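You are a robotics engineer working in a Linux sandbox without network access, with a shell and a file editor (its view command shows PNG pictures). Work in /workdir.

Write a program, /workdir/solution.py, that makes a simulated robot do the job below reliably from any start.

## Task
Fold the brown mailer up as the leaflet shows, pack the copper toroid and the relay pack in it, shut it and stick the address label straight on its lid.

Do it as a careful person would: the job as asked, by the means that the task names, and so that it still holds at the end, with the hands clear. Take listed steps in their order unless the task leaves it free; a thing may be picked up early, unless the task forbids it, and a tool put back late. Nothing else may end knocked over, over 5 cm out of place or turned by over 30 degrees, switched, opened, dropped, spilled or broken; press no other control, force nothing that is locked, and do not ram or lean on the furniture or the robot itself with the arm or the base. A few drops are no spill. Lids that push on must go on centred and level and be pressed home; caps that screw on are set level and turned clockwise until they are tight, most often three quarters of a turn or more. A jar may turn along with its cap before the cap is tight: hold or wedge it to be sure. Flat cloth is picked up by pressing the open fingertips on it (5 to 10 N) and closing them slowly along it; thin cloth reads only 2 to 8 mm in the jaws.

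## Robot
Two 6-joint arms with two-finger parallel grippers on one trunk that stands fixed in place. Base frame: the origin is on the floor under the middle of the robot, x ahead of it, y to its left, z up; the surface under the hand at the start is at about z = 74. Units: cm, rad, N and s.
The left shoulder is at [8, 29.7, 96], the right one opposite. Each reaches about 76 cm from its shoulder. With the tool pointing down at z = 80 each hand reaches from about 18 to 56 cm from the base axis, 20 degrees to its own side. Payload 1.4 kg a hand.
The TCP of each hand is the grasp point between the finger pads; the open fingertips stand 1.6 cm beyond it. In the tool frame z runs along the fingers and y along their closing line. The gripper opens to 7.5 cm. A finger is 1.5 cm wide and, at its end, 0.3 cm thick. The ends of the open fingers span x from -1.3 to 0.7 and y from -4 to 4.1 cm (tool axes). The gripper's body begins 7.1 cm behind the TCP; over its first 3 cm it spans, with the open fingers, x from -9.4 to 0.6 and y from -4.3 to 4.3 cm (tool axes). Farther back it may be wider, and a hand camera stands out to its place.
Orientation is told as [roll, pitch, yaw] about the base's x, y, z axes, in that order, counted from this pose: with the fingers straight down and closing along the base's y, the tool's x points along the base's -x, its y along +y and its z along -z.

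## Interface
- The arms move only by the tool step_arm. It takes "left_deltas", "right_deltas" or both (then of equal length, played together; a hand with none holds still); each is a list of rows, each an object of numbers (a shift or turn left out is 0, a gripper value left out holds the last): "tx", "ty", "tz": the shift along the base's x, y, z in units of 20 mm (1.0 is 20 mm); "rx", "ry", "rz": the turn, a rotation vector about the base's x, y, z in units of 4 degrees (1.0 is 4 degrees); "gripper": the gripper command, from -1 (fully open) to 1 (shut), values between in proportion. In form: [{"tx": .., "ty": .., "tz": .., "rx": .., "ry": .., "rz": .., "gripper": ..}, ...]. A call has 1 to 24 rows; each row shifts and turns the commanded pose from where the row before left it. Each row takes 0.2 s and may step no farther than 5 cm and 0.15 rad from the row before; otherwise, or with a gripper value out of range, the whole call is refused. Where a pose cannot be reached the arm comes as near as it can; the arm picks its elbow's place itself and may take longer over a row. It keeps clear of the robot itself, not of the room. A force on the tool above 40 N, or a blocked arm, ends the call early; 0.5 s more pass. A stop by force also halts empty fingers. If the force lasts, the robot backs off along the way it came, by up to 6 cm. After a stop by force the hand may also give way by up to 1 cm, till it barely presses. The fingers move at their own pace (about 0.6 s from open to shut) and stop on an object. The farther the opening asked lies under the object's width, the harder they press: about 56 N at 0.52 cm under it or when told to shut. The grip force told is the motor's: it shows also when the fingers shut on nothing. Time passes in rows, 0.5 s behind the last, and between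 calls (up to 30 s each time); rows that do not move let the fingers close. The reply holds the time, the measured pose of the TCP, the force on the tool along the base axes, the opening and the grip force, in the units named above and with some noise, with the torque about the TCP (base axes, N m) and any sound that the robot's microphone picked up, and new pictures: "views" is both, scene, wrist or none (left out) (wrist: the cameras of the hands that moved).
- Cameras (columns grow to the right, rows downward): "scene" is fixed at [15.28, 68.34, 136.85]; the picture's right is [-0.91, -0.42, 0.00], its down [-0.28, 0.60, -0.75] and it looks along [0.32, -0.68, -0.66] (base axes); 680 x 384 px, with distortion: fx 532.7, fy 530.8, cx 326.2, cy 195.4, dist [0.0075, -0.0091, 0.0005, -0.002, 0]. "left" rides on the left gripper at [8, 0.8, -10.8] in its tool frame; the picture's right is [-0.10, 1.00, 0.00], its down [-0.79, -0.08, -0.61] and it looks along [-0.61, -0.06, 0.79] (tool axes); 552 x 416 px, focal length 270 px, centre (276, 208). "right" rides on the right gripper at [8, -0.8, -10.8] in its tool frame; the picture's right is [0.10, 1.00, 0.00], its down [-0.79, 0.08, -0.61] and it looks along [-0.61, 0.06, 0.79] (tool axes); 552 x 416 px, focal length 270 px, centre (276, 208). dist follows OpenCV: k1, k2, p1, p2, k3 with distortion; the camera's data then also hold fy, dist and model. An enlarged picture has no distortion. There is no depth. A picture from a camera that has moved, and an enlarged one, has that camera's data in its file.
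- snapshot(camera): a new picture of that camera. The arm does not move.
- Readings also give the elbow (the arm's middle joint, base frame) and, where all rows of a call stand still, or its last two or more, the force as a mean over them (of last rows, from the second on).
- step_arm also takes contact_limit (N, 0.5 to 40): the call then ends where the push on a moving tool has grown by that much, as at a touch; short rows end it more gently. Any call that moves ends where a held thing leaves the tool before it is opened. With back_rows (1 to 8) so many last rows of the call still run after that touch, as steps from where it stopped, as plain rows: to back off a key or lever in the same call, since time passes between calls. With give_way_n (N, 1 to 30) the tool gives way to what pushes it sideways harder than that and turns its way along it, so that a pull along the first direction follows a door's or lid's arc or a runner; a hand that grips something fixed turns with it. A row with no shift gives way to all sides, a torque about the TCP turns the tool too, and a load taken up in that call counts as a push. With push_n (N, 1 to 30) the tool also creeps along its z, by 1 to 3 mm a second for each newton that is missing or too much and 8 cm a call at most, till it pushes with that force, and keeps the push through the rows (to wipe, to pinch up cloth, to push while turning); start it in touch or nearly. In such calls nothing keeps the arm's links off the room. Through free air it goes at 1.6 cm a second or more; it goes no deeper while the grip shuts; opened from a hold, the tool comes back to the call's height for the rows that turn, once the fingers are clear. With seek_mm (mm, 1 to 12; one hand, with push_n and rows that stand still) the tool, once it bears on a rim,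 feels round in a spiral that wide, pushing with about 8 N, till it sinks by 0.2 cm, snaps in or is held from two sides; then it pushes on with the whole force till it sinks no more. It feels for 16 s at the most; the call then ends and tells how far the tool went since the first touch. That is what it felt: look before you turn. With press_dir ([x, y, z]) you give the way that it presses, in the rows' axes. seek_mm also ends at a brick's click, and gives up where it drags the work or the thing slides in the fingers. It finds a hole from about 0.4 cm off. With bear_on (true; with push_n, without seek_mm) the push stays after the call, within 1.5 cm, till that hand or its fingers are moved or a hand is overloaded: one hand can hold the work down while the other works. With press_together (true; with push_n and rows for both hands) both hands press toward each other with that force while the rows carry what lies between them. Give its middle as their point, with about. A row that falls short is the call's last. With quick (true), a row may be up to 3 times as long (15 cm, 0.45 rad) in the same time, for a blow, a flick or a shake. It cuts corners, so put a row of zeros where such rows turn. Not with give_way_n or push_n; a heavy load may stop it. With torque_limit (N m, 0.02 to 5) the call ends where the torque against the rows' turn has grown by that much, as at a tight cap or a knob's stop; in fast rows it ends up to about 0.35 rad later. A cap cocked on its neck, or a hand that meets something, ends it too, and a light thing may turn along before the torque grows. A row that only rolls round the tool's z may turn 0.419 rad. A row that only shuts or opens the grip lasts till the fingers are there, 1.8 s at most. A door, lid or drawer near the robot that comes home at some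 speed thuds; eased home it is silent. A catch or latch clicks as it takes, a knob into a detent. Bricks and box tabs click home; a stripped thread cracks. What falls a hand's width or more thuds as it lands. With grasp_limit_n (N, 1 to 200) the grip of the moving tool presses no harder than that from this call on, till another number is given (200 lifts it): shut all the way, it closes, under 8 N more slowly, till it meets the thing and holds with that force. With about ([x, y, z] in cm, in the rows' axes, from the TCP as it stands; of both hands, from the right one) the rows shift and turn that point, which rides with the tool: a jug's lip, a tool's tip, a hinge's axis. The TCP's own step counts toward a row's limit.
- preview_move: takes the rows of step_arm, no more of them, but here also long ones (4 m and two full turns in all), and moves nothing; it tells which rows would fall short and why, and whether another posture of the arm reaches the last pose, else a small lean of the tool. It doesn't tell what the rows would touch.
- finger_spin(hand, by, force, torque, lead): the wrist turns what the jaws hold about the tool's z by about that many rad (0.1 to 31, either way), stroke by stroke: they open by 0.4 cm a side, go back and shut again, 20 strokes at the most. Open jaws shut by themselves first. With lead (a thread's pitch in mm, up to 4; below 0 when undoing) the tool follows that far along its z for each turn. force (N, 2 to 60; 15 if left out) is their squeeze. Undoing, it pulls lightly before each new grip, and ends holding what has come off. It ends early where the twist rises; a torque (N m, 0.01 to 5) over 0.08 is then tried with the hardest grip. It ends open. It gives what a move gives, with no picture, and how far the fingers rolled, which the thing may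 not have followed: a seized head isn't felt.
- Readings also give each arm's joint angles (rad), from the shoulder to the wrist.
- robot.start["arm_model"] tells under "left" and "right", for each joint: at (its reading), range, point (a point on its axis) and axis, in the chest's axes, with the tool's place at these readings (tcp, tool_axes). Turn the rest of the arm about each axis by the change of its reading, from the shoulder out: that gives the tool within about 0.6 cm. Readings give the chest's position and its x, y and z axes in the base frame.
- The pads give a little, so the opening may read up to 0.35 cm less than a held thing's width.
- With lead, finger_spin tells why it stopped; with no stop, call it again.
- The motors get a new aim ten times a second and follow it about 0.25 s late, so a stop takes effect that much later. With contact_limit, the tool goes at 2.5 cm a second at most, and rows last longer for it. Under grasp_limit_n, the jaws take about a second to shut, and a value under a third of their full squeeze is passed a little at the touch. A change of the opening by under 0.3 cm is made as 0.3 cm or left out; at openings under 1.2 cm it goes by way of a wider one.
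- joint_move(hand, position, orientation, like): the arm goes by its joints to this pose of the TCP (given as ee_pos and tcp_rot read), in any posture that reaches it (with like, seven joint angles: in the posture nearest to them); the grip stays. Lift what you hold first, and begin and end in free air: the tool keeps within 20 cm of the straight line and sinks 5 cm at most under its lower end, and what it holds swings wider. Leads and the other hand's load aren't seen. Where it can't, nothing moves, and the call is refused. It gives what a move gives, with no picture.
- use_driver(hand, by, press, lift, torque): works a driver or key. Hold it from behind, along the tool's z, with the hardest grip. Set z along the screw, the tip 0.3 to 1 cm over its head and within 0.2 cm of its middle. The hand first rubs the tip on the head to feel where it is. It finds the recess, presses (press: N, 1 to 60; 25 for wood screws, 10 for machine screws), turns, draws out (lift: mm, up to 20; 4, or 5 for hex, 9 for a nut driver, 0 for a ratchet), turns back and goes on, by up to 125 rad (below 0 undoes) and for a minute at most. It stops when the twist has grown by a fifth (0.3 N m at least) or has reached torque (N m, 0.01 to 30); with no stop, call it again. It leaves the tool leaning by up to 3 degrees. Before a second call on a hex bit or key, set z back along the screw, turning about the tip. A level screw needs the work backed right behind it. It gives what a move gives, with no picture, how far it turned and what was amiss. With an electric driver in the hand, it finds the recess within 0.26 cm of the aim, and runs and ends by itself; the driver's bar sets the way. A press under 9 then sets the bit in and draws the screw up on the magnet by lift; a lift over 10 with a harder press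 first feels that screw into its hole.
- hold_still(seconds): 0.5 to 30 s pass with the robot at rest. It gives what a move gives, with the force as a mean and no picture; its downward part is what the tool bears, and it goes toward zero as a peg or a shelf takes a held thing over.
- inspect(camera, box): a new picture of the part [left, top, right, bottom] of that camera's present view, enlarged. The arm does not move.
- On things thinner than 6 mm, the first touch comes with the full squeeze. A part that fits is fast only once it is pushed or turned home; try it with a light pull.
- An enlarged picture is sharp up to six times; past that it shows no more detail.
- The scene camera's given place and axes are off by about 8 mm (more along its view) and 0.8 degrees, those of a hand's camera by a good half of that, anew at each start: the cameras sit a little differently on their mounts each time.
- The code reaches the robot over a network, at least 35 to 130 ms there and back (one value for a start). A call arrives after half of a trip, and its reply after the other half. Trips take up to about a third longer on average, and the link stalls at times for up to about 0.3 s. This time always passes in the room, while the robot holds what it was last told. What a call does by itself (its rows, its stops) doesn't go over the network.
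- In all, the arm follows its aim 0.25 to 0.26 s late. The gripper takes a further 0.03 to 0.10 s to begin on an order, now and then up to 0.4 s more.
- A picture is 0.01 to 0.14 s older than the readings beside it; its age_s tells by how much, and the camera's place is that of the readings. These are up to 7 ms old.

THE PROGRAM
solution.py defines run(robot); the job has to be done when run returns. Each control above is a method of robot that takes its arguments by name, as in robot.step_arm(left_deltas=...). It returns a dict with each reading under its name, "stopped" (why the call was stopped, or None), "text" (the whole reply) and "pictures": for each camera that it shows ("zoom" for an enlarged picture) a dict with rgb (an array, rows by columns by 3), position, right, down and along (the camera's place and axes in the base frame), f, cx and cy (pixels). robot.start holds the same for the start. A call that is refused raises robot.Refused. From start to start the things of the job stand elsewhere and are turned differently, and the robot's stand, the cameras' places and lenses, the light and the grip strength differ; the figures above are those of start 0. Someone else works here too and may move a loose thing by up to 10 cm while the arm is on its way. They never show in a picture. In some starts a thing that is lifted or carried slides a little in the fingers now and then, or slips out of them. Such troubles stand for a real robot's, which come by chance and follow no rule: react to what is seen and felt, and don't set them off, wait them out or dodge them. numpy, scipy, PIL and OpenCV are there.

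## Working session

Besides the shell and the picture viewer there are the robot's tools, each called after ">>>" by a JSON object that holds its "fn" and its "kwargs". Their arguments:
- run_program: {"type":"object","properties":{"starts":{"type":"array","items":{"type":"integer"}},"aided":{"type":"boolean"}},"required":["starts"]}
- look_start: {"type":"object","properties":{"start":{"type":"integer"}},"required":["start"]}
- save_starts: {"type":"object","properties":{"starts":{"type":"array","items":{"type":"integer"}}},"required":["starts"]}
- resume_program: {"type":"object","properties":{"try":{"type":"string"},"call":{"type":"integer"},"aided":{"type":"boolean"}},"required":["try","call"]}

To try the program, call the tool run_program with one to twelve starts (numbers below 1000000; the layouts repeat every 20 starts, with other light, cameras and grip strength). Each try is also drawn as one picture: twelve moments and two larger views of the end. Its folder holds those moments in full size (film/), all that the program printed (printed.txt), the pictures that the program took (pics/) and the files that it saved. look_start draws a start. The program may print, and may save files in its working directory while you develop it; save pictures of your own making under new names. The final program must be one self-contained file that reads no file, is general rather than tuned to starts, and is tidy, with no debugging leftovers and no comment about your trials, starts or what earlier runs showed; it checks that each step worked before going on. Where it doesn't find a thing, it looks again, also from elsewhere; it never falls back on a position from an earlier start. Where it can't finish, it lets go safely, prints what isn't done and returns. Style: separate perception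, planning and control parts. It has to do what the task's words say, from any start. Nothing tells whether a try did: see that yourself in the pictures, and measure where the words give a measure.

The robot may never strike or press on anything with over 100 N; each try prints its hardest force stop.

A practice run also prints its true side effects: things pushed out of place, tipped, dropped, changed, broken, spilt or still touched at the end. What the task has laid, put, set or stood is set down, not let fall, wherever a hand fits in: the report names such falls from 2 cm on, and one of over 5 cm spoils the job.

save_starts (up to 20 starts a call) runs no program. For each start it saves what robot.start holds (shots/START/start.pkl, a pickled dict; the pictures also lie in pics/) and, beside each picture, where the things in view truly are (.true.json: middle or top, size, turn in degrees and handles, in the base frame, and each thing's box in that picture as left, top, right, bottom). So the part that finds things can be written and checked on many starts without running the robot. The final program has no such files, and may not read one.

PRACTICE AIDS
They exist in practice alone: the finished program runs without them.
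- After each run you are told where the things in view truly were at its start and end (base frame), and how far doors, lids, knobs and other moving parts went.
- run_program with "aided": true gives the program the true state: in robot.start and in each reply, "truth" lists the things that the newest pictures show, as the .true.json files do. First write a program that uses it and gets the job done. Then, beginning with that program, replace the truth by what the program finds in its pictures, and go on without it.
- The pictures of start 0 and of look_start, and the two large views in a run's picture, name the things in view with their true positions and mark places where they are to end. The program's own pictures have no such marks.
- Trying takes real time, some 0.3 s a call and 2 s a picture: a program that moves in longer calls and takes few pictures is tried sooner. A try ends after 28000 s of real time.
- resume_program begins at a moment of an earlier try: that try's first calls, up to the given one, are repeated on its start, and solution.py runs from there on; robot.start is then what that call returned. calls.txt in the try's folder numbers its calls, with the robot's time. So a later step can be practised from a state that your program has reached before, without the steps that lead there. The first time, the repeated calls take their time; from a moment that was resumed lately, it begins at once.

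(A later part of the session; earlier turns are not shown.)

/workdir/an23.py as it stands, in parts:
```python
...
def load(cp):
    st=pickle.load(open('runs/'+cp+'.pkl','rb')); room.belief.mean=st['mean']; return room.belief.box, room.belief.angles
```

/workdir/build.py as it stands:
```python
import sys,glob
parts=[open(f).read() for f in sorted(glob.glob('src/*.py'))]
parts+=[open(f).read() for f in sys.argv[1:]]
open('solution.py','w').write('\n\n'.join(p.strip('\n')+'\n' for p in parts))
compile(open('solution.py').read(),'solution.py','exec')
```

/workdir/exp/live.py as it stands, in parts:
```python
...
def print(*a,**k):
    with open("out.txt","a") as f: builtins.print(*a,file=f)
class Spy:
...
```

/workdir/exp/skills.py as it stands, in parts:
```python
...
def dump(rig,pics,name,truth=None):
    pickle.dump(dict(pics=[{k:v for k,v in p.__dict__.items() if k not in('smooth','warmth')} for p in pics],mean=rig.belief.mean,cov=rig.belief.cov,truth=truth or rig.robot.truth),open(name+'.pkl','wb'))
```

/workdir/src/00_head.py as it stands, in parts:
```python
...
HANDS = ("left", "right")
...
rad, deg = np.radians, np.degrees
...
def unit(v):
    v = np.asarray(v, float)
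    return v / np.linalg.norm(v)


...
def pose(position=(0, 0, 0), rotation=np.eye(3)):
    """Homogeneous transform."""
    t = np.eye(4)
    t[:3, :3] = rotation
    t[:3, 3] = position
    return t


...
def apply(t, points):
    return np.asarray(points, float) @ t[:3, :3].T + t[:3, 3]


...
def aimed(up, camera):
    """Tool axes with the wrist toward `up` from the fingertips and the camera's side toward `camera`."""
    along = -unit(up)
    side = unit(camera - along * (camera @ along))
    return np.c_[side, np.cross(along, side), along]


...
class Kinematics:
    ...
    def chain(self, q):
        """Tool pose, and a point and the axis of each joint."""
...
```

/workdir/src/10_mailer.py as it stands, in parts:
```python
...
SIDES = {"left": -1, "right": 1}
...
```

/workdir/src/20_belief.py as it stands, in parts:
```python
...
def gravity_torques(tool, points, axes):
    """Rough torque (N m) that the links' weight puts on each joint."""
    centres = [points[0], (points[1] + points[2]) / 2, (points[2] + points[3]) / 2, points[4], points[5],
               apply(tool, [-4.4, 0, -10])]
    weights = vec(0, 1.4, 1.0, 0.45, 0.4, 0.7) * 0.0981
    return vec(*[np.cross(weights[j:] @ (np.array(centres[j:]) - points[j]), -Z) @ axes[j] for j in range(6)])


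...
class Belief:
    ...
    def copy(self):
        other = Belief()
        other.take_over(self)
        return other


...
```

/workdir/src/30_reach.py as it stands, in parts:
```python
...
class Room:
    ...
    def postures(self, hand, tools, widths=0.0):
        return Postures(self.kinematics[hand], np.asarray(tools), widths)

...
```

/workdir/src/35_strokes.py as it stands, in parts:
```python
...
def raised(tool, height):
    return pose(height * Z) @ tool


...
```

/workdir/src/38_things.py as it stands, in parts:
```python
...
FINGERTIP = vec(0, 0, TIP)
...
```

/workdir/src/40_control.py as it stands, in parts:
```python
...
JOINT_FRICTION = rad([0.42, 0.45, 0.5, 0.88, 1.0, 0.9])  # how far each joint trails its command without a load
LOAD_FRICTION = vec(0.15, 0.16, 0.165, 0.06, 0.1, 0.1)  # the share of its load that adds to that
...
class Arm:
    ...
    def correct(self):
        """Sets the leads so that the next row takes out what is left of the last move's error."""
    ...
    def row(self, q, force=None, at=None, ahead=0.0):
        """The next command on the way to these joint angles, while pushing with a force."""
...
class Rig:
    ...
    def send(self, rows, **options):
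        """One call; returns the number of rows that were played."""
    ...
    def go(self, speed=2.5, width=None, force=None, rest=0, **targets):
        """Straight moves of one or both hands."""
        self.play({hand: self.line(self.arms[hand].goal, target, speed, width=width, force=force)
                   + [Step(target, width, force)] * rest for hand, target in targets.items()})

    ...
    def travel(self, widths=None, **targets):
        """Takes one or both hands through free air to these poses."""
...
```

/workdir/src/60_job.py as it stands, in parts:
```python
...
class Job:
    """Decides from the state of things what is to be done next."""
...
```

```bash
cd /workdir; grep -n "def \|^class " src/00_head.py; sed -n '/^class Kinematics/,/^class Picture/p' src/00_head.py | head -90
```

```text
28:class Trouble(Exception):
32:def vec(*values):
36:def unit(v):
41:def rot(rotvec):
46:def rotvec(matrix):
50:def pose(position=(0, 0, 0), rotation=np.eye(3)):
58:def inv(t):
62:def apply(t, points):
66:def turn_about(point, turn):
72:def blend(a, b, share):
78:def gap(a, b):
83:def wrap(angle):
87:def inside_polygon(polygon, points):
94:def aimed(up, camera):
101:def placed(axes, point, own):
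106:def heading(angle):
110:def level(x, y, yaw, height=TABLE_Z):
114:def yaw_of(frame):
118:def read_pose(reply, hand):
123:class Kinematics:
131:    def __init__(self, start, hand):
143:    def angles(self, reply):
146:    def chain(self, q):
155:    def jacobian(self, q):
159:    def solve(self, target, seed, steps=30):
174:    def lead(self, q, force, at=(0, 0, TIP)):
class Kinematics:
    """Forward and inverse kinematics of one arm, in the base frame."""

    JOINTS = [0, 1, 3, 4, 5, 6]
    STIFFNESS = vec(80, 80, 80, 10, 10, 10) * 100  # N cm / rad
    FLEX = 0.14  # share of a joint's give that its reading does not show
    LONGEST_LEAD = 9.5  # with its command farther off, an arm counts as blocked

    def __init__(self, start, hand):
        model = start["arm_model"][hand]
        chest = pose(start["chest position"], np.array(start["chest axes"]).T)
        pick = lambda key: np.array(model[key], float)[self.JOINTS]
        self.hand = hand
        self.rest = pick("at")
        self.limits = pick("range")
        self.points = apply(chest, pick("point"))
        self.axes = np.array([unit(chest[:3, :3] @ a) for a in pick("axis")])
        tool = Rotation.from_matrix(np.array(model["tool_axes"]).T).as_matrix()
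        self.tool = chest @ pose(model["tcp"], tool)

    def angles(self, reply):
        return np.array(reply[self.hand + "_joint angles"])[self.JOINTS]

    def chain(self, q):
        """Tool pose, and a point and the axis of each joint."""
        t, points, axes = np.eye(4), [], []
        for point, axis, turn in zip(self.points, self.axes, q - self.rest):
            points.append(apply(t, point))
            axes.append(t[:3, :3] @ axis)
            t = t @ turn_about(point, axis * turn)
        return t @ self.tool, np.array(points), np.array(axes)

    def jacobian(self, q):
        tool, points, axes = self.chain(q)
        return tool, np.vstack([np.cross(axes, tool[:3, 3] - points).T, axes.T])

    def solve(self, target, seed, steps=30):
        """Joint angles nearest to the target within the limits, and the miss in cm."""
        q = np.array(seed, float)
        weight = vec(1, 1, 1, 15, 15, 15)
        for _ in range(steps):
            tool, jac = self.jacobian(q)
            miss = weight * np.r_[target[:3, 3] - tool[:3, 3], rotvec(target[:3, :3] @ tool[:3, :3].T)]
            if np.linalg.norm(miss) < 0.01:
                break
            jac = jac * weight[:, None]
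            step = np.linalg.solve(jac.T @ jac + 0.5 * np.eye(6), jac.T @ miss)
            step *= min(1.0, 0.5 / np.abs(step).max())
            q = np.clip(q + step, *self.limits.T)
        return q, np.linalg.norm(miss)

    def lead(self, q, force, at=(0, 0, TIP)):
        """How far the soft joints' commands must lie beyond q for the fingertips to push with a force."""
        tool, points, axes = self.chain(q)
        levers = np.cross(axes, apply(tool, at) - points)
        lead = levers @ force / self.STIFFNESS * (1 + self.FLEX)
        return lead * min(1.0, self.LONGEST_LEAD / (np.linalg.norm(lead @ levers) + 1e-9))
```

```bash
cd /workdir; cat > exp/f2.py <<'EOF'
START=int(os.getcwd().split('start')[-1]); V=START%6
def shares(arm):
    tool,points,axes=arm.kinematics.chain(arm.q); tip=apply(tool,FINGERTIP)
    s=np.cross(axes,tip-points)*(arm.aim-arm.q)[:,None]; tot=s.sum(0)
    return s@unit(tot),np.linalg.norm(tot)
def fric(arm):
    w=-100*gravity_torques(*arm.kinematics.chain(arm.aim))/arm.kinematics.STIFFNESS
    return JOINT_FRICTION+LOAD_FRICTION*np.abs(w)
def gated(arm,gain,back):
    e=arm.aim-arm.q; s,tot=shares(arm); off=s>max(0.04,0.25*tot); onward=off&(e*arm.drive>0)
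    arm.trim=np.where(onward,np.clip(arm.trim+gain*e,-rad(1.0),rad(1.0)),np.where(off,-np.sign(e)*back*fric(arm),arm.trim))
    arm.drive=np.where(off,np.sign(e),arm.drive)
    return [arm.row(arm.aim) for _ in range(2)]
def again(arm,all_):
    e=arm.aim-arm.q; s,tot=shares(arm); off=(s>max(0.04,0.2*tot))|all_
    aim=arm.aim.copy(); trim=np.where(off,np.clip(arm.trim+0.8*e,-rad(1),rad(1)),arm.trim); d=np.where(arm.drive>=0,1,-1)
    rows=[arm.row(aim-off*d*rad(0.7)) for _ in range(2)]
    arm.drive=np.where(off,d,arm.drive); arm.aim=aim; arm.trim=trim
    return rows+[arm.row(aim) for _ in range(2)]
def old(arm):
    arm.correct(); return [arm.row(arm.aim) for _ in range(2)]
WAYS=[old,lambda a:gated(a,.9,.3),lambda a:gated(a,.6,.3),lambda a:gated(a,.9,.1),lambda a:again(a,True),lambda a:again(a,False)]
def run(robot):
    spy=Spy(robot); job=Job(spy); rig=job.rig; D=[]
    rng=np.random.default_rng(START//6)
    try:
      for k in range(14):
        tg={}
        for h,s in SIDES.items():
            while True:
                t=pose((rng.uniform(28,52),-s*rng.uniform(18,40),rng.uniform(92,98)),aimed(Z+rng.uniform(-.9,.2)*X+rng.uniform(-.7,.7)*Y,-X+rng.uniform(-1,1)*Y))
                if rig.room.postures(h,t).margin>rad(8): break
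            tg[h]=t
        rig.travel(dict.fromkeys(HANDS,0),**{h:raised(t,3) for h,t in tg.items()})
        rig.go(speed=1.2,**tg)
        arms=[rig.arms[h] for h in tg]; M=[[shares(a)[1] for a in arms]]
        for i in range(5):
            rig.send({a.hand:WAYS[V](a) for a in arms}); M.append([shares(a)[1] for a in arms])
        D+=list(np.array(M).T)
    finally: pickle.dump(np.array(D),open('D.pkl','wb'))
EOF
python3 build.py exp/live.py exp/f2.py; grep -n "^SIDES" src/*.py
```

```text
src/10_mailer.py:6:SIDES = {"left": -1, "right": 1}
```

>>> {"fn": "run_program", "kwargs": {"starts": [0,1,2,3,4,5]}}

```text
start 0: the program ran to its end; ended at 128 s after 98 calls; force stops 0; side effects: none; picture: runs/126_start0/film.png
truly, at the start (base frame, cm): brown mailer middle [30.8, 9.6, 74.1], turned -117.0 degrees; copper toroid middle [30.2, 29.4, 74.8], turned 84.0 degrees; brown mailer inside top [31.1, 9.4, 74.3], turned -117.0 degrees; relay pack middle [48.2, 26.7, 74.8], turned -68.0 degrees; address label middle [40.0, -22.6, 81.6], turned -54.0 degrees; brown mailer right wall top middle [24.2, -3.6, 74.1], turned to -0.0 degrees (shut 90.0, open 0.0); brown mailer right outer wall middle [25.6, -0.8, 74.1], turned to -0.0 degrees (shut 90.0, open 0.0); brown mailer right inner wall middle [22.8, -6.4, 74.1], turned to -0.0 degrees (shut 90.0, open 0.0); brown mailer right back ear middle [32.6, -3.0, 74.1], turned to 0.0 degrees (shut 90.0, open 0.0); brown mailer right front ear middle [19.7, 3.5, 74.1], turned to -0.0 degrees (shut 90.0, open 0.0); brown mailer right lid wing middle [39.4, -5.6, 74.1], turned to 0.0 degrees (shut 90.0, open 0.0); brown mailer back wall middle [37.4, 6.3, 74.1], turned to -0.0 degrees (shut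 90.0, open 0.0); brown mailer front wall middle [24.2, 12.9, 74.1], turned to 0.0 degrees (shut 90.0, open 0.0); brown mailer lid middle [43.8, 3.1, 74.1], turned to -0.0 degrees (shut 90.0, open 0.0); brown mailer left front ear middle [29.0, 22.1, 74.1], turned to -0.0 degrees (shut 90.0, open 0.0); label feeder middle [44.6, -19.2, 77.7], turned -54.0 degrees
truly, at the end (base frame, cm): brown mailer middle [30.8, 9.6, 74.1], turned -117.0 degrees; copper toroid middle [30.2, 29.4, 74.8], turned 84.0 degrees; brown mailer inside top [31.1, 9.4, 74.3], turned -117.0 degrees; relay pack middle [48.2, 26.7, 74.8], turned -68.0 degrees; address label middle [40.0, -22.6, 81.6], turned -54.0 degrees; label feeder middle [44.6, -19.2, 77.7], turned -54.0 degrees; brown mailer left inner wall middle [38.8, 25.5, 74.1], turned to -0.0 degrees (shut 90.0, open 0.0); leaflet middle [65.3, 13.5, 87.3], turned -87.0 degrees; brown mailer left wall top middle [37.4, 22.8, 74.1], turned to -0.0 degrees (shut 90.0, open 0.0); brown mailer left back ear middle [41.9, 15.7, 74.1], turned to 0.0 degrees (shut 90.0, open 0.0); brown mailer left outer wall middle [36.0, 20.0, 74.1], turned to -0.0 degrees (shut 90.0, open 0.0); brown mailer left lid wing middle [48.1, 11.8, 74.1], turned to 0.0 degrees (shut 90.0, open 0.0); brown mailer left front ear middle [29.0, 22.1, 74.1], turned to -0.0 degrees (shut 90.0, open 0.0); brown mailer back wall middle [37.4, 6.3, 74.1], turned to -0.0 degrees (shut 90.0, open 0.0); brown mailer right lid wing middle [39.4, -5.6, 74.1], turned to 0.0 degrees (shut 90.0, open 0.0); brown mailer lid middle [43.8, 3.1, 74.1], turned to -0.0 degrees (shut 90.0, open 0.0)
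truly, parts that move: brown mailer right wall top turns from 90 (shut) to 0 (open) degrees: -0 at the start, -0 to -0 on the way, -0 at the end; brown mailer right outer wall turns from 90 (shut) to 0 (open) degrees: -0 at the start, -0 to -0 on the way, -0 at the end; brown mailer right inner wall turns from 90 (shut) to 0 (open) degrees: -0 at the start, -0 to -0 on the way, -0 at the end; brown mailer right back ear turns from 90 (shut) to 0 (open) degrees: 0 at the start, 0 to 0 on the way, 0 at the end; brown mailer right front ear turns from 90 (shut) to 0 (open) degrees: -0 at the start, -0 to -0 on the way, -0 at the end; brown mailer right lid wing turns from 90 (shut) to 0 (open) degrees: 0 at the start, 0 to 0 on the way, 0 at the end; brown mailer back wall turns from 90 (shut) to 0 (open) degrees: -0 at the start, -0 to -0 on the way, -0 at the end; brown mailer front wall turns from 90 (shut) to 0 (open) degrees: 0 at the start, 0 to 0 on the way, 0 at the end

start 1: the program ran to its end; ended at 129 s after 98 calls; force stops 0; side effects: none; picture: runs/126_start1/film.png
truly, at the start (base frame, cm): brown mailer middle [36.0, -9.8, 74.1], turned 124.0 degrees; copper toroid middle [37.2, 8.5, 74.8], turned -155.0 degrees; brown mailer inside top [35.7, -10.0, 74.3], turned 124.0 degrees; relay pack middle [46.8, 29.0, 74.8], turned 97.0 degrees; address label middle [36.9, -48.6, 81.6], turned -89.0 degrees; brown mailer right inner wall middle [26.0, 4.9, 74.1], turned to 0.0 degrees (shut 90.0, open 0.0); brown mailer right wall top middle [27.7, 2.4, 74.1], turned to -0.0 degrees (shut 90.0, open 0.0); brown mailer left back ear middle [36.0, -22.5, 74.1], turned to 0.0 degrees (shut 90.0, open 0.0); brown mailer right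 outer wall middle [29.5, -0.2, 74.1], turned to -0.0 degrees (shut 90.0, open 0.0); brown mailer back wall middle [30.0, -13.9, 74.1], turned to -0.0 degrees (shut 90.0, open 0.0); brown mailer left lid wing middle [29.5, -26.0, 74.1], turned to 0.0 degrees (shut 90.0, open 0.0); brown mailer left outer wall middle [42.6, -19.4, 74.1], turned to -0.0 degrees (shut 90.0, open 0.0); brown mailer right front ear middle [36.1, 2.9, 74.1], turned to -0.0 degrees (shut 90.0, open 0.0); brown mailer right back ear middle [24.2, -5.2, 74.1], turned to 0.0 degrees (shut 90.0, open 0.0); brown mailer lid middle [24.0, -18.0, 74.1], turned to -0.0 degrees (shut 90.0, open 0.0); brown mailer left wall top middle [44.4, -22.0, 74.1], turned to -0.0 degrees (shut 90.0, open 0.0)
truly, at the end (base frame, cm): brown mailer middle [36.0, -9.8, 74.1], turned 124.0 degrees; copper toroid middle [37.2, 8.5, 74.8], turned -155.0 degrees; brown mailer inside top [35.7, -10.0, 74.3], turned 124.0 degrees; relay pack middle [46.8, 29.0, 74.8], turned 97.0 degrees; address label middle [36.9, -48.6, 81.6], turned -89.0 degrees; brown mailer left inner wall middle [46.1, -24.5, 74.1], turned to -0.0 degrees (shut 90.0, open 0.0); brown mailer left wall top middle [44.4, -22.0, 74.1], turned to -0.0 degrees (shut 90.0, open 0.0); brown mailer left back ear middle [36.0, -22.5, 74.1], turned to 0.0 degrees (shut 90.0, open 0.0); label feeder middle [42.6, -48.4, 77.7], turned -89.0 degrees; brown mailer left outer wall middle [42.6, -19.4, 74.1], turned to -0.0 degrees (shut 90.0, open 0.0); brown mailer left lid wing middle [29.5, -26.0, 74.1], turned to 0.0 degrees (shut 90.0, open 0.0); brown mailer left front ear middle [47.9, -14.3, 74.1], turned to -0.0 degrees (shut 90.0, open 0.0); brown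 mailer back wall middle [30.0, -13.9, 74.1], turned to -0.0 degrees (shut 90.0, open 0.0); brown mailer lid middle [24.0, -18.0, 74.1], turned to -0.0 degrees (shut 90.0, open 0.0); packing slip carton middle [81.0, 37.0, 76.5], turned -86.0 degrees; brown mailer tuck flap middle [18.4, -21.8, 74.1], turned to -0.0 degrees (shut 90.0, open 0.0)
truly, parts that move: brown mailer right inner wall turns from 90 (shut) to 0 (open) degrees: 0 at the start, 0 to 0 on the way, 0 at the end; brown mailer right wall top turns from 90 (shut) to 0 (open) degrees: -0 at the start, -0 to -0 on the way, -0 at the end; brown mailer left back ear turns from 90 (shut) to 0 (open) degrees: 0 at the start, 0 to 0 on the way, 0 at the end; brown mailer right outer wall turns from 90 (shut) to 0 (open) degrees: -0 at the start, -0 to -0 on the way, -0 at the end; brown mailer back wall turns from 90 (shut) to 0 (open) degrees: -0 at the start, -0 to -0 on the way, -0 at the end; brown mailer left lid wing turns from 90 (shut) to 0 (open) degrees: 0 at the start, 0 to 0 on the way, 0 at the end; brown mailer left outer wall turns from 90 (shut) to 0 (open) degrees: -0 at the start, -0 to -0 on the way, -0 at the end; brown mailer right front ear turns from 90 (shut) to 0 (open) degrees: -0 at the start, -0 to -0 on the way, -0 at the end

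start 2: the program ran to its end; ended at 135 s after 98 calls; force stops 0; side effects: none; picture: runs/126_start2/film.png
truly, at the start (base frame, cm): brown mailer middle [45.6, 7.0, 74.1], turned 89.0 degrees; copper toroid middle [28.5, 27.8, 74.8], turned -85.0 degrees; brown mailer inside top [45.2, 7.0, 74.3], turned 89.0 degrees; relay pack middle [51.6, 34.6, 74.8], turned 172.0 degrees; address label middle [26.8, -36.8, 81.6], turned -93.0 degrees; brown mailer left lid wing middle [30.9, -2.4, 74.1], turned to 0.0 degrees (shut 90.0, open 0.0); brown mailer left back ear middle [38.2, -3.3, 74.1], turned to 0.0 degrees (shut 90.0, open 0.0); brown mailer right lid wing middle [31.3, 17.0, 74.1], turned to 0.0 degrees (shut 90.0, open 0.0); brown mailer right back ear middle [38.6, 17.6, 74.1], turned to 0.0 degrees (shut 90.0, open 0.0); brown mailer right inner wall middle [46.0, 24.9, 74.1], turned to -0.0 degrees (shut 90.0, open 0.0); brown mailer left wall top middle [45.3, -7.8, 74.1], turned to -0.0 degrees (shut 90.0, open 0.0); brown mailer right wall top middle [45.9, 21.8, 74.1], turned to -0.0 degrees (shut 90.0, open 0.0); brown mailer left outer wall middle [45.4, -4.6, 74.1], turned to -0.0 degrees (shut 90.0, open 0.0); brown mailer left inner wall middle [45.2, -10.8, 74.1], turned to -0.0 degrees (shut 90.0, open 0.0); brown mailer right outer wall middle [45.8, 18.7, 74.1], turned to -0.0 degrees (shut 90.0, open 0.0); brown mailer lid middle [31.0, 7.3, 74.1], turned to -0.0 degrees (shut 90.0, open 0.0)
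truly, at the end (base frame, cm): brown mailer middle [45.6, 7.0, 74.1], turned 89.0 degrees; copper toroid middle [28.5, 27.8, 74.8], turned -85.0 degrees; brown mailer inside top [45.2, 7.0, 74.3], turned 89.0 degrees; relay pack middle [51.6, 34.6, 74.8], turned 172.0 degrees; address label middle [26.8, -36.8, 81.6], turned -93.0 degrees; brown mailer right inner wall middle [46.0, 24.9, 74.1], turned to -0.0 degrees (shut 90.0, open 0.0); brown mailer right wall top middle [45.9, 21.8, 74.1], turned to -0.0 degrees (shut 90.0, open 0.0); label feeder middle [32.4, -37.2, 77.7], turned -93.0 degrees; brown mailer right outer wall middle [45.8, 18.7, 74.1], turned to -0.0 degrees (shut 90.0, open 0.0); brown mailer right front ear middle [53.0, 17.3, 74.1], turned to -0.0 degrees (shut 90.0, open 0.0); brown mailer right back ear middle [38.6, 17.6, 74.1], turned to 0.0 degrees (shut 90.0, open 0.0); brown mailer front wall middle [52.9, 6.9, 74.1], turned to 0.0 degrees (shut 90.0, open 0.0); brown mailer right lid wing middle [31.3, 17.0, 74.1], turned to 0.0 degrees (shut 90.0, open 0.0); brown mailer left inner wall middle [45.2, -10.8, 74.1], turned to -0.0 degrees (shut 90.0, open 0.0); leaflet middle [71.1, 7.8, 87.3], turned -88.0 degrees; brown mailer back wall middle [38.2, 7.2, 74.1], turned to -0.0 degrees (shut 90.0, open 0.0)
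truly, parts that move: brown mailer left lid wing turns from 90 (shut) to 0 (open) degrees: 0 at the start, 0 to 0 on the way, 0 at the end; brown mailer left back ear turns from 90 (shut) to 0 (open) degrees: 0 at the start, 0 to 0 on the way, 0 at the end; brown mailer right lid wing turns from 90 (shut) to 0 (open) degrees: 0 at the start, 0 to 0 on the way, 0 at the end; brown mailer right back ear turns from 90 (shut) to 0 (open) degrees: 0 at the start, 0 to 0 on the way, 0 at the end; brown mailer right inner wall turns from 90 (shut) to 0 (open) degrees: -0 at the start, -0 to -0 on the way, -0 at the end; brown mailer left wall top turns from 90 (shut) to 0 (open) degrees: -0 at the start, -0 to -0 on the way, -0 at the end; brown mailer right wall top turns from 90 (shut) to 0 (open) degrees: -0 at the start, -0 to -0 on the way, -0 at the end; brown mailer left outer wall turns from 90 (shut) to 0 (open) degrees: -0 at the start, -0 to -0 on the way, -0 at the end

start 3: the program ran to its end; ended at 135 s after 98 calls; force stops 0; side effects: none; picture: runs/126_start3/film.png
truly, at the start (base frame, cm): brown mailer middle [33.1, -7.2, 74.1], turned -93.0 degrees; copper toroid middle [49.9, 7.8, 74.8], turned 71.0 degrees; brown mailer inside top [33.5, -7.2, 74.3], turned -93.0 degrees; relay pack middle [60.4, 19.8, 74.8], turned -178.0 degrees; address label middle [42.9, -42.1, 81.6], turned -123.0 degrees; brown mailer right wall top middle [32.4, -22.0, 74.1], turned to -0.0 degrees (shut 90.0, open 0.0); brown mailer right outer wall middle [32.5, -18.9, 74.1], turned to -0.0 degrees (shut 90.0, open 0.0); brown mailer right inner wall middle [32.2, -25.0, 74.1], turned to 0.0 degrees (shut 90.0, open 0.0); brown mailer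 right back ear middle [39.8, -18.0, 74.1], turned to 0.0 degrees (shut 90.0, open 0.0); brown mailer right front ear middle [25.4, -17.3, 74.1], turned to -0.0 degrees (shut 90.0, open 0.0); brown mailer right lid wing middle [47.1, -17.7, 74.1], turned to 0.0 degrees (shut 90.0, open 0.0); brown mailer back wall middle [40.5, -7.6, 74.1], turned to -0.0 degrees (shut 90.0, open 0.0); brown mailer front wall middle [25.8, -6.8, 74.1], turned to -0.0 degrees (shut 90.0, open 0.0); brown mailer lid middle [47.7, -8.0, 74.1], turned to -0.0 degrees (shut 90.0, open 0.0); brown mailer tuck flap middle [54.5, -8.3, 74.1], turned to -0.0 degrees (shut 90.0, open 0.0); brown mailer left back ear middle [40.9, 2.8, 74.1], turned to 0.0 degrees (shut 90.0, open 0.0)
truly, at the end (base frame, cm): brown mailer middle [33.1, -7.2, 74.1], turned -93.0 degrees; copper toroid middle [49.9, 7.8, 74.8], turned 71.0 degrees; brown mailer inside top [33.5, -7.2, 74.3], turned -93.0 degrees; relay pack middle [60.4, 19.8, 74.8], turned -178.0 degrees; address label middle [42.9, -42.1, 81.6], turned -123.0 degrees; label feeder middle [47.6, -45.3, 77.7], turned -123.0 degrees; brown mailer right inner wall middle [32.2, -25.0, 74.1], turned to 0.0 degrees (shut 90.0, open 0.0); brown mailer right lid wing middle [47.1, -17.7, 74.1], turned to 0.0 degrees (shut 90.0, open 0.0); brown mailer left inner wall middle [34.1, 10.6, 74.1], turned to -0.0 degrees (shut 90.0, open 0.0); brown mailer right front ear middle [25.4, -17.3, 74.1], turned to -0.0 degrees (shut 90.0, open 0.0); brown mailer back wall middle [40.5, -7.6, 74.1], turned to -0.0 degrees (shut 90.0, open 0.0); brown mailer lid middle [47.7, -8.0, 74.1], turned to -0.0 degrees (shut 90.0, open 0.0); brown mailer left wall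 top middle [33.9, 7.5, 74.1], turned to -0.0 degrees (shut 90.0, open 0.0); brown mailer left lid wing middle [48.1, 1.7, 74.1], turned to 0.0 degrees (shut 90.0, open 0.0); brown mailer left back ear middle [40.9, 2.8, 74.1], turned to 0.0 degrees (shut 90.0, open 0.0); brown mailer tuck flap middle [54.5, -8.3, 74.1], turned to -0.0 degrees (shut 90.0, open 0.0)
truly, parts that move: brown mailer right wall top turns from 90 (shut) to 0 (open) degrees: -0 at the start, -0 to -0 on the way, -0 at the end; brown mailer right outer wall turns from 90 (shut) to 0 (open) degrees: -0 at the start, -0 to -0 on the way, -0 at the end; brown mailer right inner wall turns from 90 (shut) to 0 (open) degrees: 0 at the start, 0 to 0 on the way, 0 at the end; brown mailer right back ear turns from 90 (shut) to 0 (open) degrees: 0 at the start, 0 to 0 on the way, 0 at the end; brown mailer right front ear turns from 90 (shut) to 0 (open) degrees: -0 at the start, -0 to -0 on the way, -0 at the end; brown mailer right lid wing turns from 90 (shut) to 0 (open) degrees: 0 at the start, 0 to 0 on the way, 0 at the end; brown mailer back wall turns from 90 (shut) to 0 (open) degrees: -0 at the start, -0 to -0 on the way, -0 at the end; brown mailer front wall turns from 90 (shut) to 0 (open) degrees: -0 at the start, -0 to -0 on the way, -0 at the end

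start 4: the program ran to its end; ended at 159 s after 98 calls; force stops 0; side effects: none; picture: runs/126_start4/film.png
truly, at the start (base frame, cm): brown mailer middle [28.0, 1.7, 74.1], turned -69.0 degrees; copper toroid middle [41.0, 26.6, 74.8], turned -108.0 degrees; brown mailer inside top [28.4, 1.8, 74.3], turned -69.0 degrees; relay pack middle [39.5, 42.8, 74.8], turned -5.0 degrees; address label middle [45.9, -28.7, 81.6], turned -71.0 degrees; brown mailer right front ear middle [25.0, -10.7, 74.1], turned to -0.0 degrees (shut 90.0, open 0.0); brown mailer right outer wall middle [32.2, -9.2, 74.1], turned to -0.0 degrees (shut 90.0, open 0.0); brown mailer front wall middle [21.2, -1.0, 74.1], turned to 0.0 degrees (shut 90.0, open 0.0); brown mailer right wall top middle [33.3, -12.1, 74.1], turned to -0.0 degrees (shut 90.0, open 0.0); brown mailer left inner wall middle [21.5, 18.3, 74.1], turned to -0.0 degrees (shut 90.0, open 0.0); brown mailer left back ear middle [30.9, 14.0, 74.1], turned to 0.0 degrees (shut 90.0, open 0.0); brown mailer right back ear middle [38.5, -5.5, 74.1], turned to 0.0 degrees (shut 90.0, open 0.0); brown mailer left lid wing middle [38.0, 15.9, 74.1], turned to 0.0 degrees (shut 90.0, open 0.0); brown mailer right inner wall middle [34.4, -15.0, 74.1], turned to -0.0 degrees (shut 90.0, open 0.0); brown mailer left wall top middle [22.6, 15.4, 74.1], turned to -0.0 degrees (shut 90.0, open 0.0); brown mailer back wall middle [34.9, 4.3, 74.1], turned to -0.0 degrees (shut 90.0, open 0.0)
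truly, at the end (base frame, cm): brown mailer middle [28.0, 1.7, 74.1], turned -69.0 degrees; copper toroid middle [41.0, 26.6, 74.8], turned -108.0 degrees; brown mailer inside top [28.4, 1.8, 74.3], turned -69.0 degrees; relay pack middle [39.5, 42.8, 74.8], turned -5.0 degrees; address label middle [45.9, -28.7, 81.6], turned -71.0 degrees; label feeder middle [51.3, -26.8, 77.7], turned -71.0 degrees; leaflet middle [65.8, 12.8, 87.3], turned -89.0 degrees; brown mailer left lid wing middle [38.0, 15.9, 74.1], turned to 0.0 degrees (shut 90.0, open 0.0); brown mailer tuck flap middle [47.9, 9.4, 74.1], turned to -0.0 degrees (shut 90.0, open 0.0); brown mailer right inner wall middle [34.4, -15.0, 74.1], turned to -0.0 degrees (shut 90.0, open 0.0); brown mailer right wall top middle [33.3, -12.1, 74.1], turned to -0.0 degrees (shut 90.0, open 0.0); brown mailer lid middle [41.5, 6.9, 74.1], turned to -0.0 degrees (shut 90.0, open 0.0); brown mailer left back ear middle [30.9, 14.0, 74.1], turned to 0.0 degrees (shut 90.0, open 0.0); brown mailer right outer wall middle [32.2, -9.2, 74.1], turned to -0.0 degrees (shut 90.0, open 0.0); brown mailer right back ear middle [38.5, -5.5, 74.1], turned to 0.0 degrees (shut 90.0, open 0.0); brown mailer right front ear middle [25.0, -10.7, 74.1], turned to -0.0 degrees (shut 90.0, open 0.0)
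truly, parts that move: brown mailer right front ear turns from 90 (shut) to 0 (open) degrees: -0 at the start, -0 to -0 on the way, -0 at the end; brown mailer right outer wall turns from 90 (shut) to 0 (open) degrees: -0 at the start, -0 to -0 on the way, -0 at the end; brown mailer front wall turns from 90 (shut) to 0 (open) degrees: 0 at the start, 0 to 0 on the way, 0 at the end; brown mailer right wall top turns from 90 (shut) to 0 (open) degrees: -0 at the start, -0 to -0 on the way, -0 at the end; brown mailer left inner wall turns from 90 (shut) to 0 (open) degrees: -0 at the start, -0 to -0 on the way, -0 at the end; brown mailer left back ear turns from 90 (shut) to 0 (open) degrees: 0 at the start, 0 to 0 on the way, 0 at the end; brown mailer right back ear turns from 90 (shut) to 0 (open) degrees: 0 at the start, 0 to 0 on the way, 0 at the end; brown mailer left lid wing turns from 90 (shut) to 0 (open) degrees: 0 at the start, 0 to 0 on the way, 0 at the end

start 5: the program ran to its end; ended at 158 s after 98 calls; force stops 0; side effects: none; picture: runs/126_start5/film.png
truly, at the start (base frame, cm): brown mailer middle [42.9, 6.6, 74.1], turned -85.0 degrees; copper toroid middle [46.2, 35.8, 74.8], turned 150.0 degrees; brown mailer inside top [43.3, 6.7, 74.3], turned -85.0 degrees; relay pack middle [58.9, 34.9, 74.8], turned 101.0 degrees; address label middle [47.5, -33.1, 81.6], turned -98.0 degrees; brown mailer right front ear middle [36.8, -4.5, 74.1], turned to -0.0 degrees (shut 90.0, open 0.0); brown mailer front wall middle [35.6, 5.9, 74.1], turned to 0.0 degrees (shut 90.0, open 0.0); brown mailer right outer wall middle [44.0, -5.0, 74.1], turned to -0.0 degrees (shut 90.0, open 0.0); brown mailer right wall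 top middle [44.3, -8.1, 74.1], turned to -0.0 degrees (shut 90.0, open 0.0); brown mailer right inner wall middle [44.6, -11.1, 74.1], turned to -0.0 degrees (shut 90.0, open 0.0); brown mailer left front ear middle [34.8, 16.3, 74.1], turned to -0.0 degrees (shut 90.0, open 0.0); brown mailer right back ear middle [51.1, -3.1, 74.1], turned to 0.0 degrees (shut 90.0, open 0.0); brown mailer back wall middle [50.3, 7.3, 74.1], turned to -0.0 degrees (shut 90.0, open 0.0); brown mailer left outer wall middle [41.8, 18.2, 74.1], turned to -0.0 degrees (shut 90.0, open 0.0); brown mailer left wall top middle [41.5, 21.3, 74.1], turned to -0.0 degrees (shut 90.0, open 0.0); brown mailer right lid wing middle [58.3, -1.7, 74.1], turned to 0.0 degrees (shut 90.0, open 0.0)
truly, at the end (base frame, cm): brown mailer middle [42.9, 6.6, 74.1], turned -85.0 degrees; copper toroid middle [46.2, 35.8, 74.8], turned 150.0 degrees; brown mailer inside top [43.3, 6.7, 74.3], turned -85.0 degrees; relay pack middle [58.9, 34.9, 74.8], turned 101.0 degrees; address label middle [47.5, -33.1, 81.6], turned -98.0 degrees; label feeder middle [53.2, -33.9, 77.7], turned -98.0 degrees; brown mailer left inner wall middle [41.2, 24.4, 74.1], turned to -0.0 degrees (shut 90.0, open 0.0); brown mailer left back ear middle [49.1, 17.7, 74.1], turned to 0.0 degrees (shut 90.0, open 0.0); brown mailer left wall top middle [41.5, 21.3, 74.1], turned to -0.0 degrees (shut 90.0, open 0.0); brown mailer left lid wing middle [56.5, 17.7, 74.1], turned to 0.0 degrees (shut 90.0, open 0.0); brown mailer left outer wall middle [41.8, 18.2, 74.1], turned to -0.0 degrees (shut 90.0, open 0.0); brown mailer left front ear middle [34.8, 16.3, 74.1], turned to -0.0 degrees (shut 90.0, open 0.0); brown mailer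 right inner wall middle [44.6, -11.1, 74.1], turned to -0.0 degrees (shut 90.0, open 0.0); brown mailer back wall middle [50.3, 7.3, 74.1], turned to -0.0 degrees (shut 90.0, open 0.0); brown mailer lid middle [57.4, 8.0, 74.1], turned to -0.0 degrees (shut 90.0, open 0.0); brown mailer tuck flap middle [64.2, 8.6, 74.1], turned to -0.0 degrees (shut 90.0, open 0.0)
truly, parts that move: brown mailer right front ear turns from 90 (shut) to 0 (open) degrees: -0 at the start, -0 to -0 on the way, -0 at the end; brown mailer front wall turns from 90 (shut) to 0 (open) degrees: 0 at the start, 0 to 0 on the way, 0 at the end; brown mailer right outer wall turns from 90 (shut) to 0 (open) degrees: -0 at the start, -0 to -0 on the way, -0 at the end; brown mailer right wall top turns from 90 (shut) to 0 (open) degrees: -0 at the start, -0 to -0 on the way, -0 at the end; brown mailer right inner wall turns from 90 (shut) to 0 (open) degrees: -0 at the start, -0 to -0 on the way, -0 at the end; brown mailer left front ear turns from 90 (shut) to 0 (open) degrees: -0 at the start, -0 to -0 on the way, -0 at the end; brown mailer right back ear turns from 90 (shut) to 0 (open) degrees: 0 at the start, 0 to 0 on the way, 0 at the end; brown mailer back wall turns from 90 (shut) to 0 (open) degrees: -0 at the start, -0 to -0 on the way, -0 at the end
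```

```bash
cd /workdir; python3 -c "
import pickle,numpy as np
np.set_printoptions(precision=2,suppress=True)
for s in range(6):
    D=pickle.load(open(f'runs/126_start{s}/D.pkl','rb'))
    out=[]
    for w in (.1,.15,.2):
        e=[next((r[i] for i in range(5) if r[i]<w),r[4]) for r in D]; out.append('w%.2f: %.2f/%.2f/%.2f'%(w,np.mean(e),np.percentile(e,90),max(e)))
    print(s,len(D),'med',np.median(D,0),'max',D.max(0),*out)
"
```

```text
0 28 med [0.25 0.14 0.14 0.14 0.19 0.16] max [0.34 0.33 0.57 0.38 0.33 0.33] w0.10: 0.15/0.27/0.33 w0.15: 0.13/0.20/0.33 w0.20: 0.15/0.18/0.33
1 28 med [0.26 0.18 0.16 0.15 0.14 0.12] max [0.42 0.32 0.38 0.32 0.37 0.44] w0.10: 0.13/0.23/0.37 w0.15: 0.11/0.16/0.21 w0.20: 0.14/0.18/0.20
2 28 med [0.23 0.15 0.17 0.12 0.09 0.1 ] max [0.36 0.31 0.4  0.25 0.24 0.21] w0.10: 0.10/0.15/0.24 w0.15: 0.13/0.15/0.24 w0.20: 0.15/0.18/0.21
3 28 med [0.17 0.16 0.14 0.15 0.13 0.16] max [0.33 0.4  0.42 0.55 0.49 0.41] w0.10: 0.13/0.26/0.49 w0.15: 0.13/0.15/0.49 w0.20: 0.14/0.18/0.20
4 28 med [0.27 0.17 0.17 0.16 0.14 0.13] max [0.43 0.32 0.47 0.78 0.47 0.61] w0.10: 0.12/0.16/0.47 w0.15: 0.13/0.15/0.47 w0.20: 0.13/0.18/0.28
5 28 med [0.27 0.31 0.2  0.24 0.23 0.19] max [0.69 0.72 0.55 0.62 0.67 0.77] w0.10: 0.28/0.55/0.67 w0.15: 0.21/0.48/0.62 w0.20: 0.19/0.30/0.54
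```

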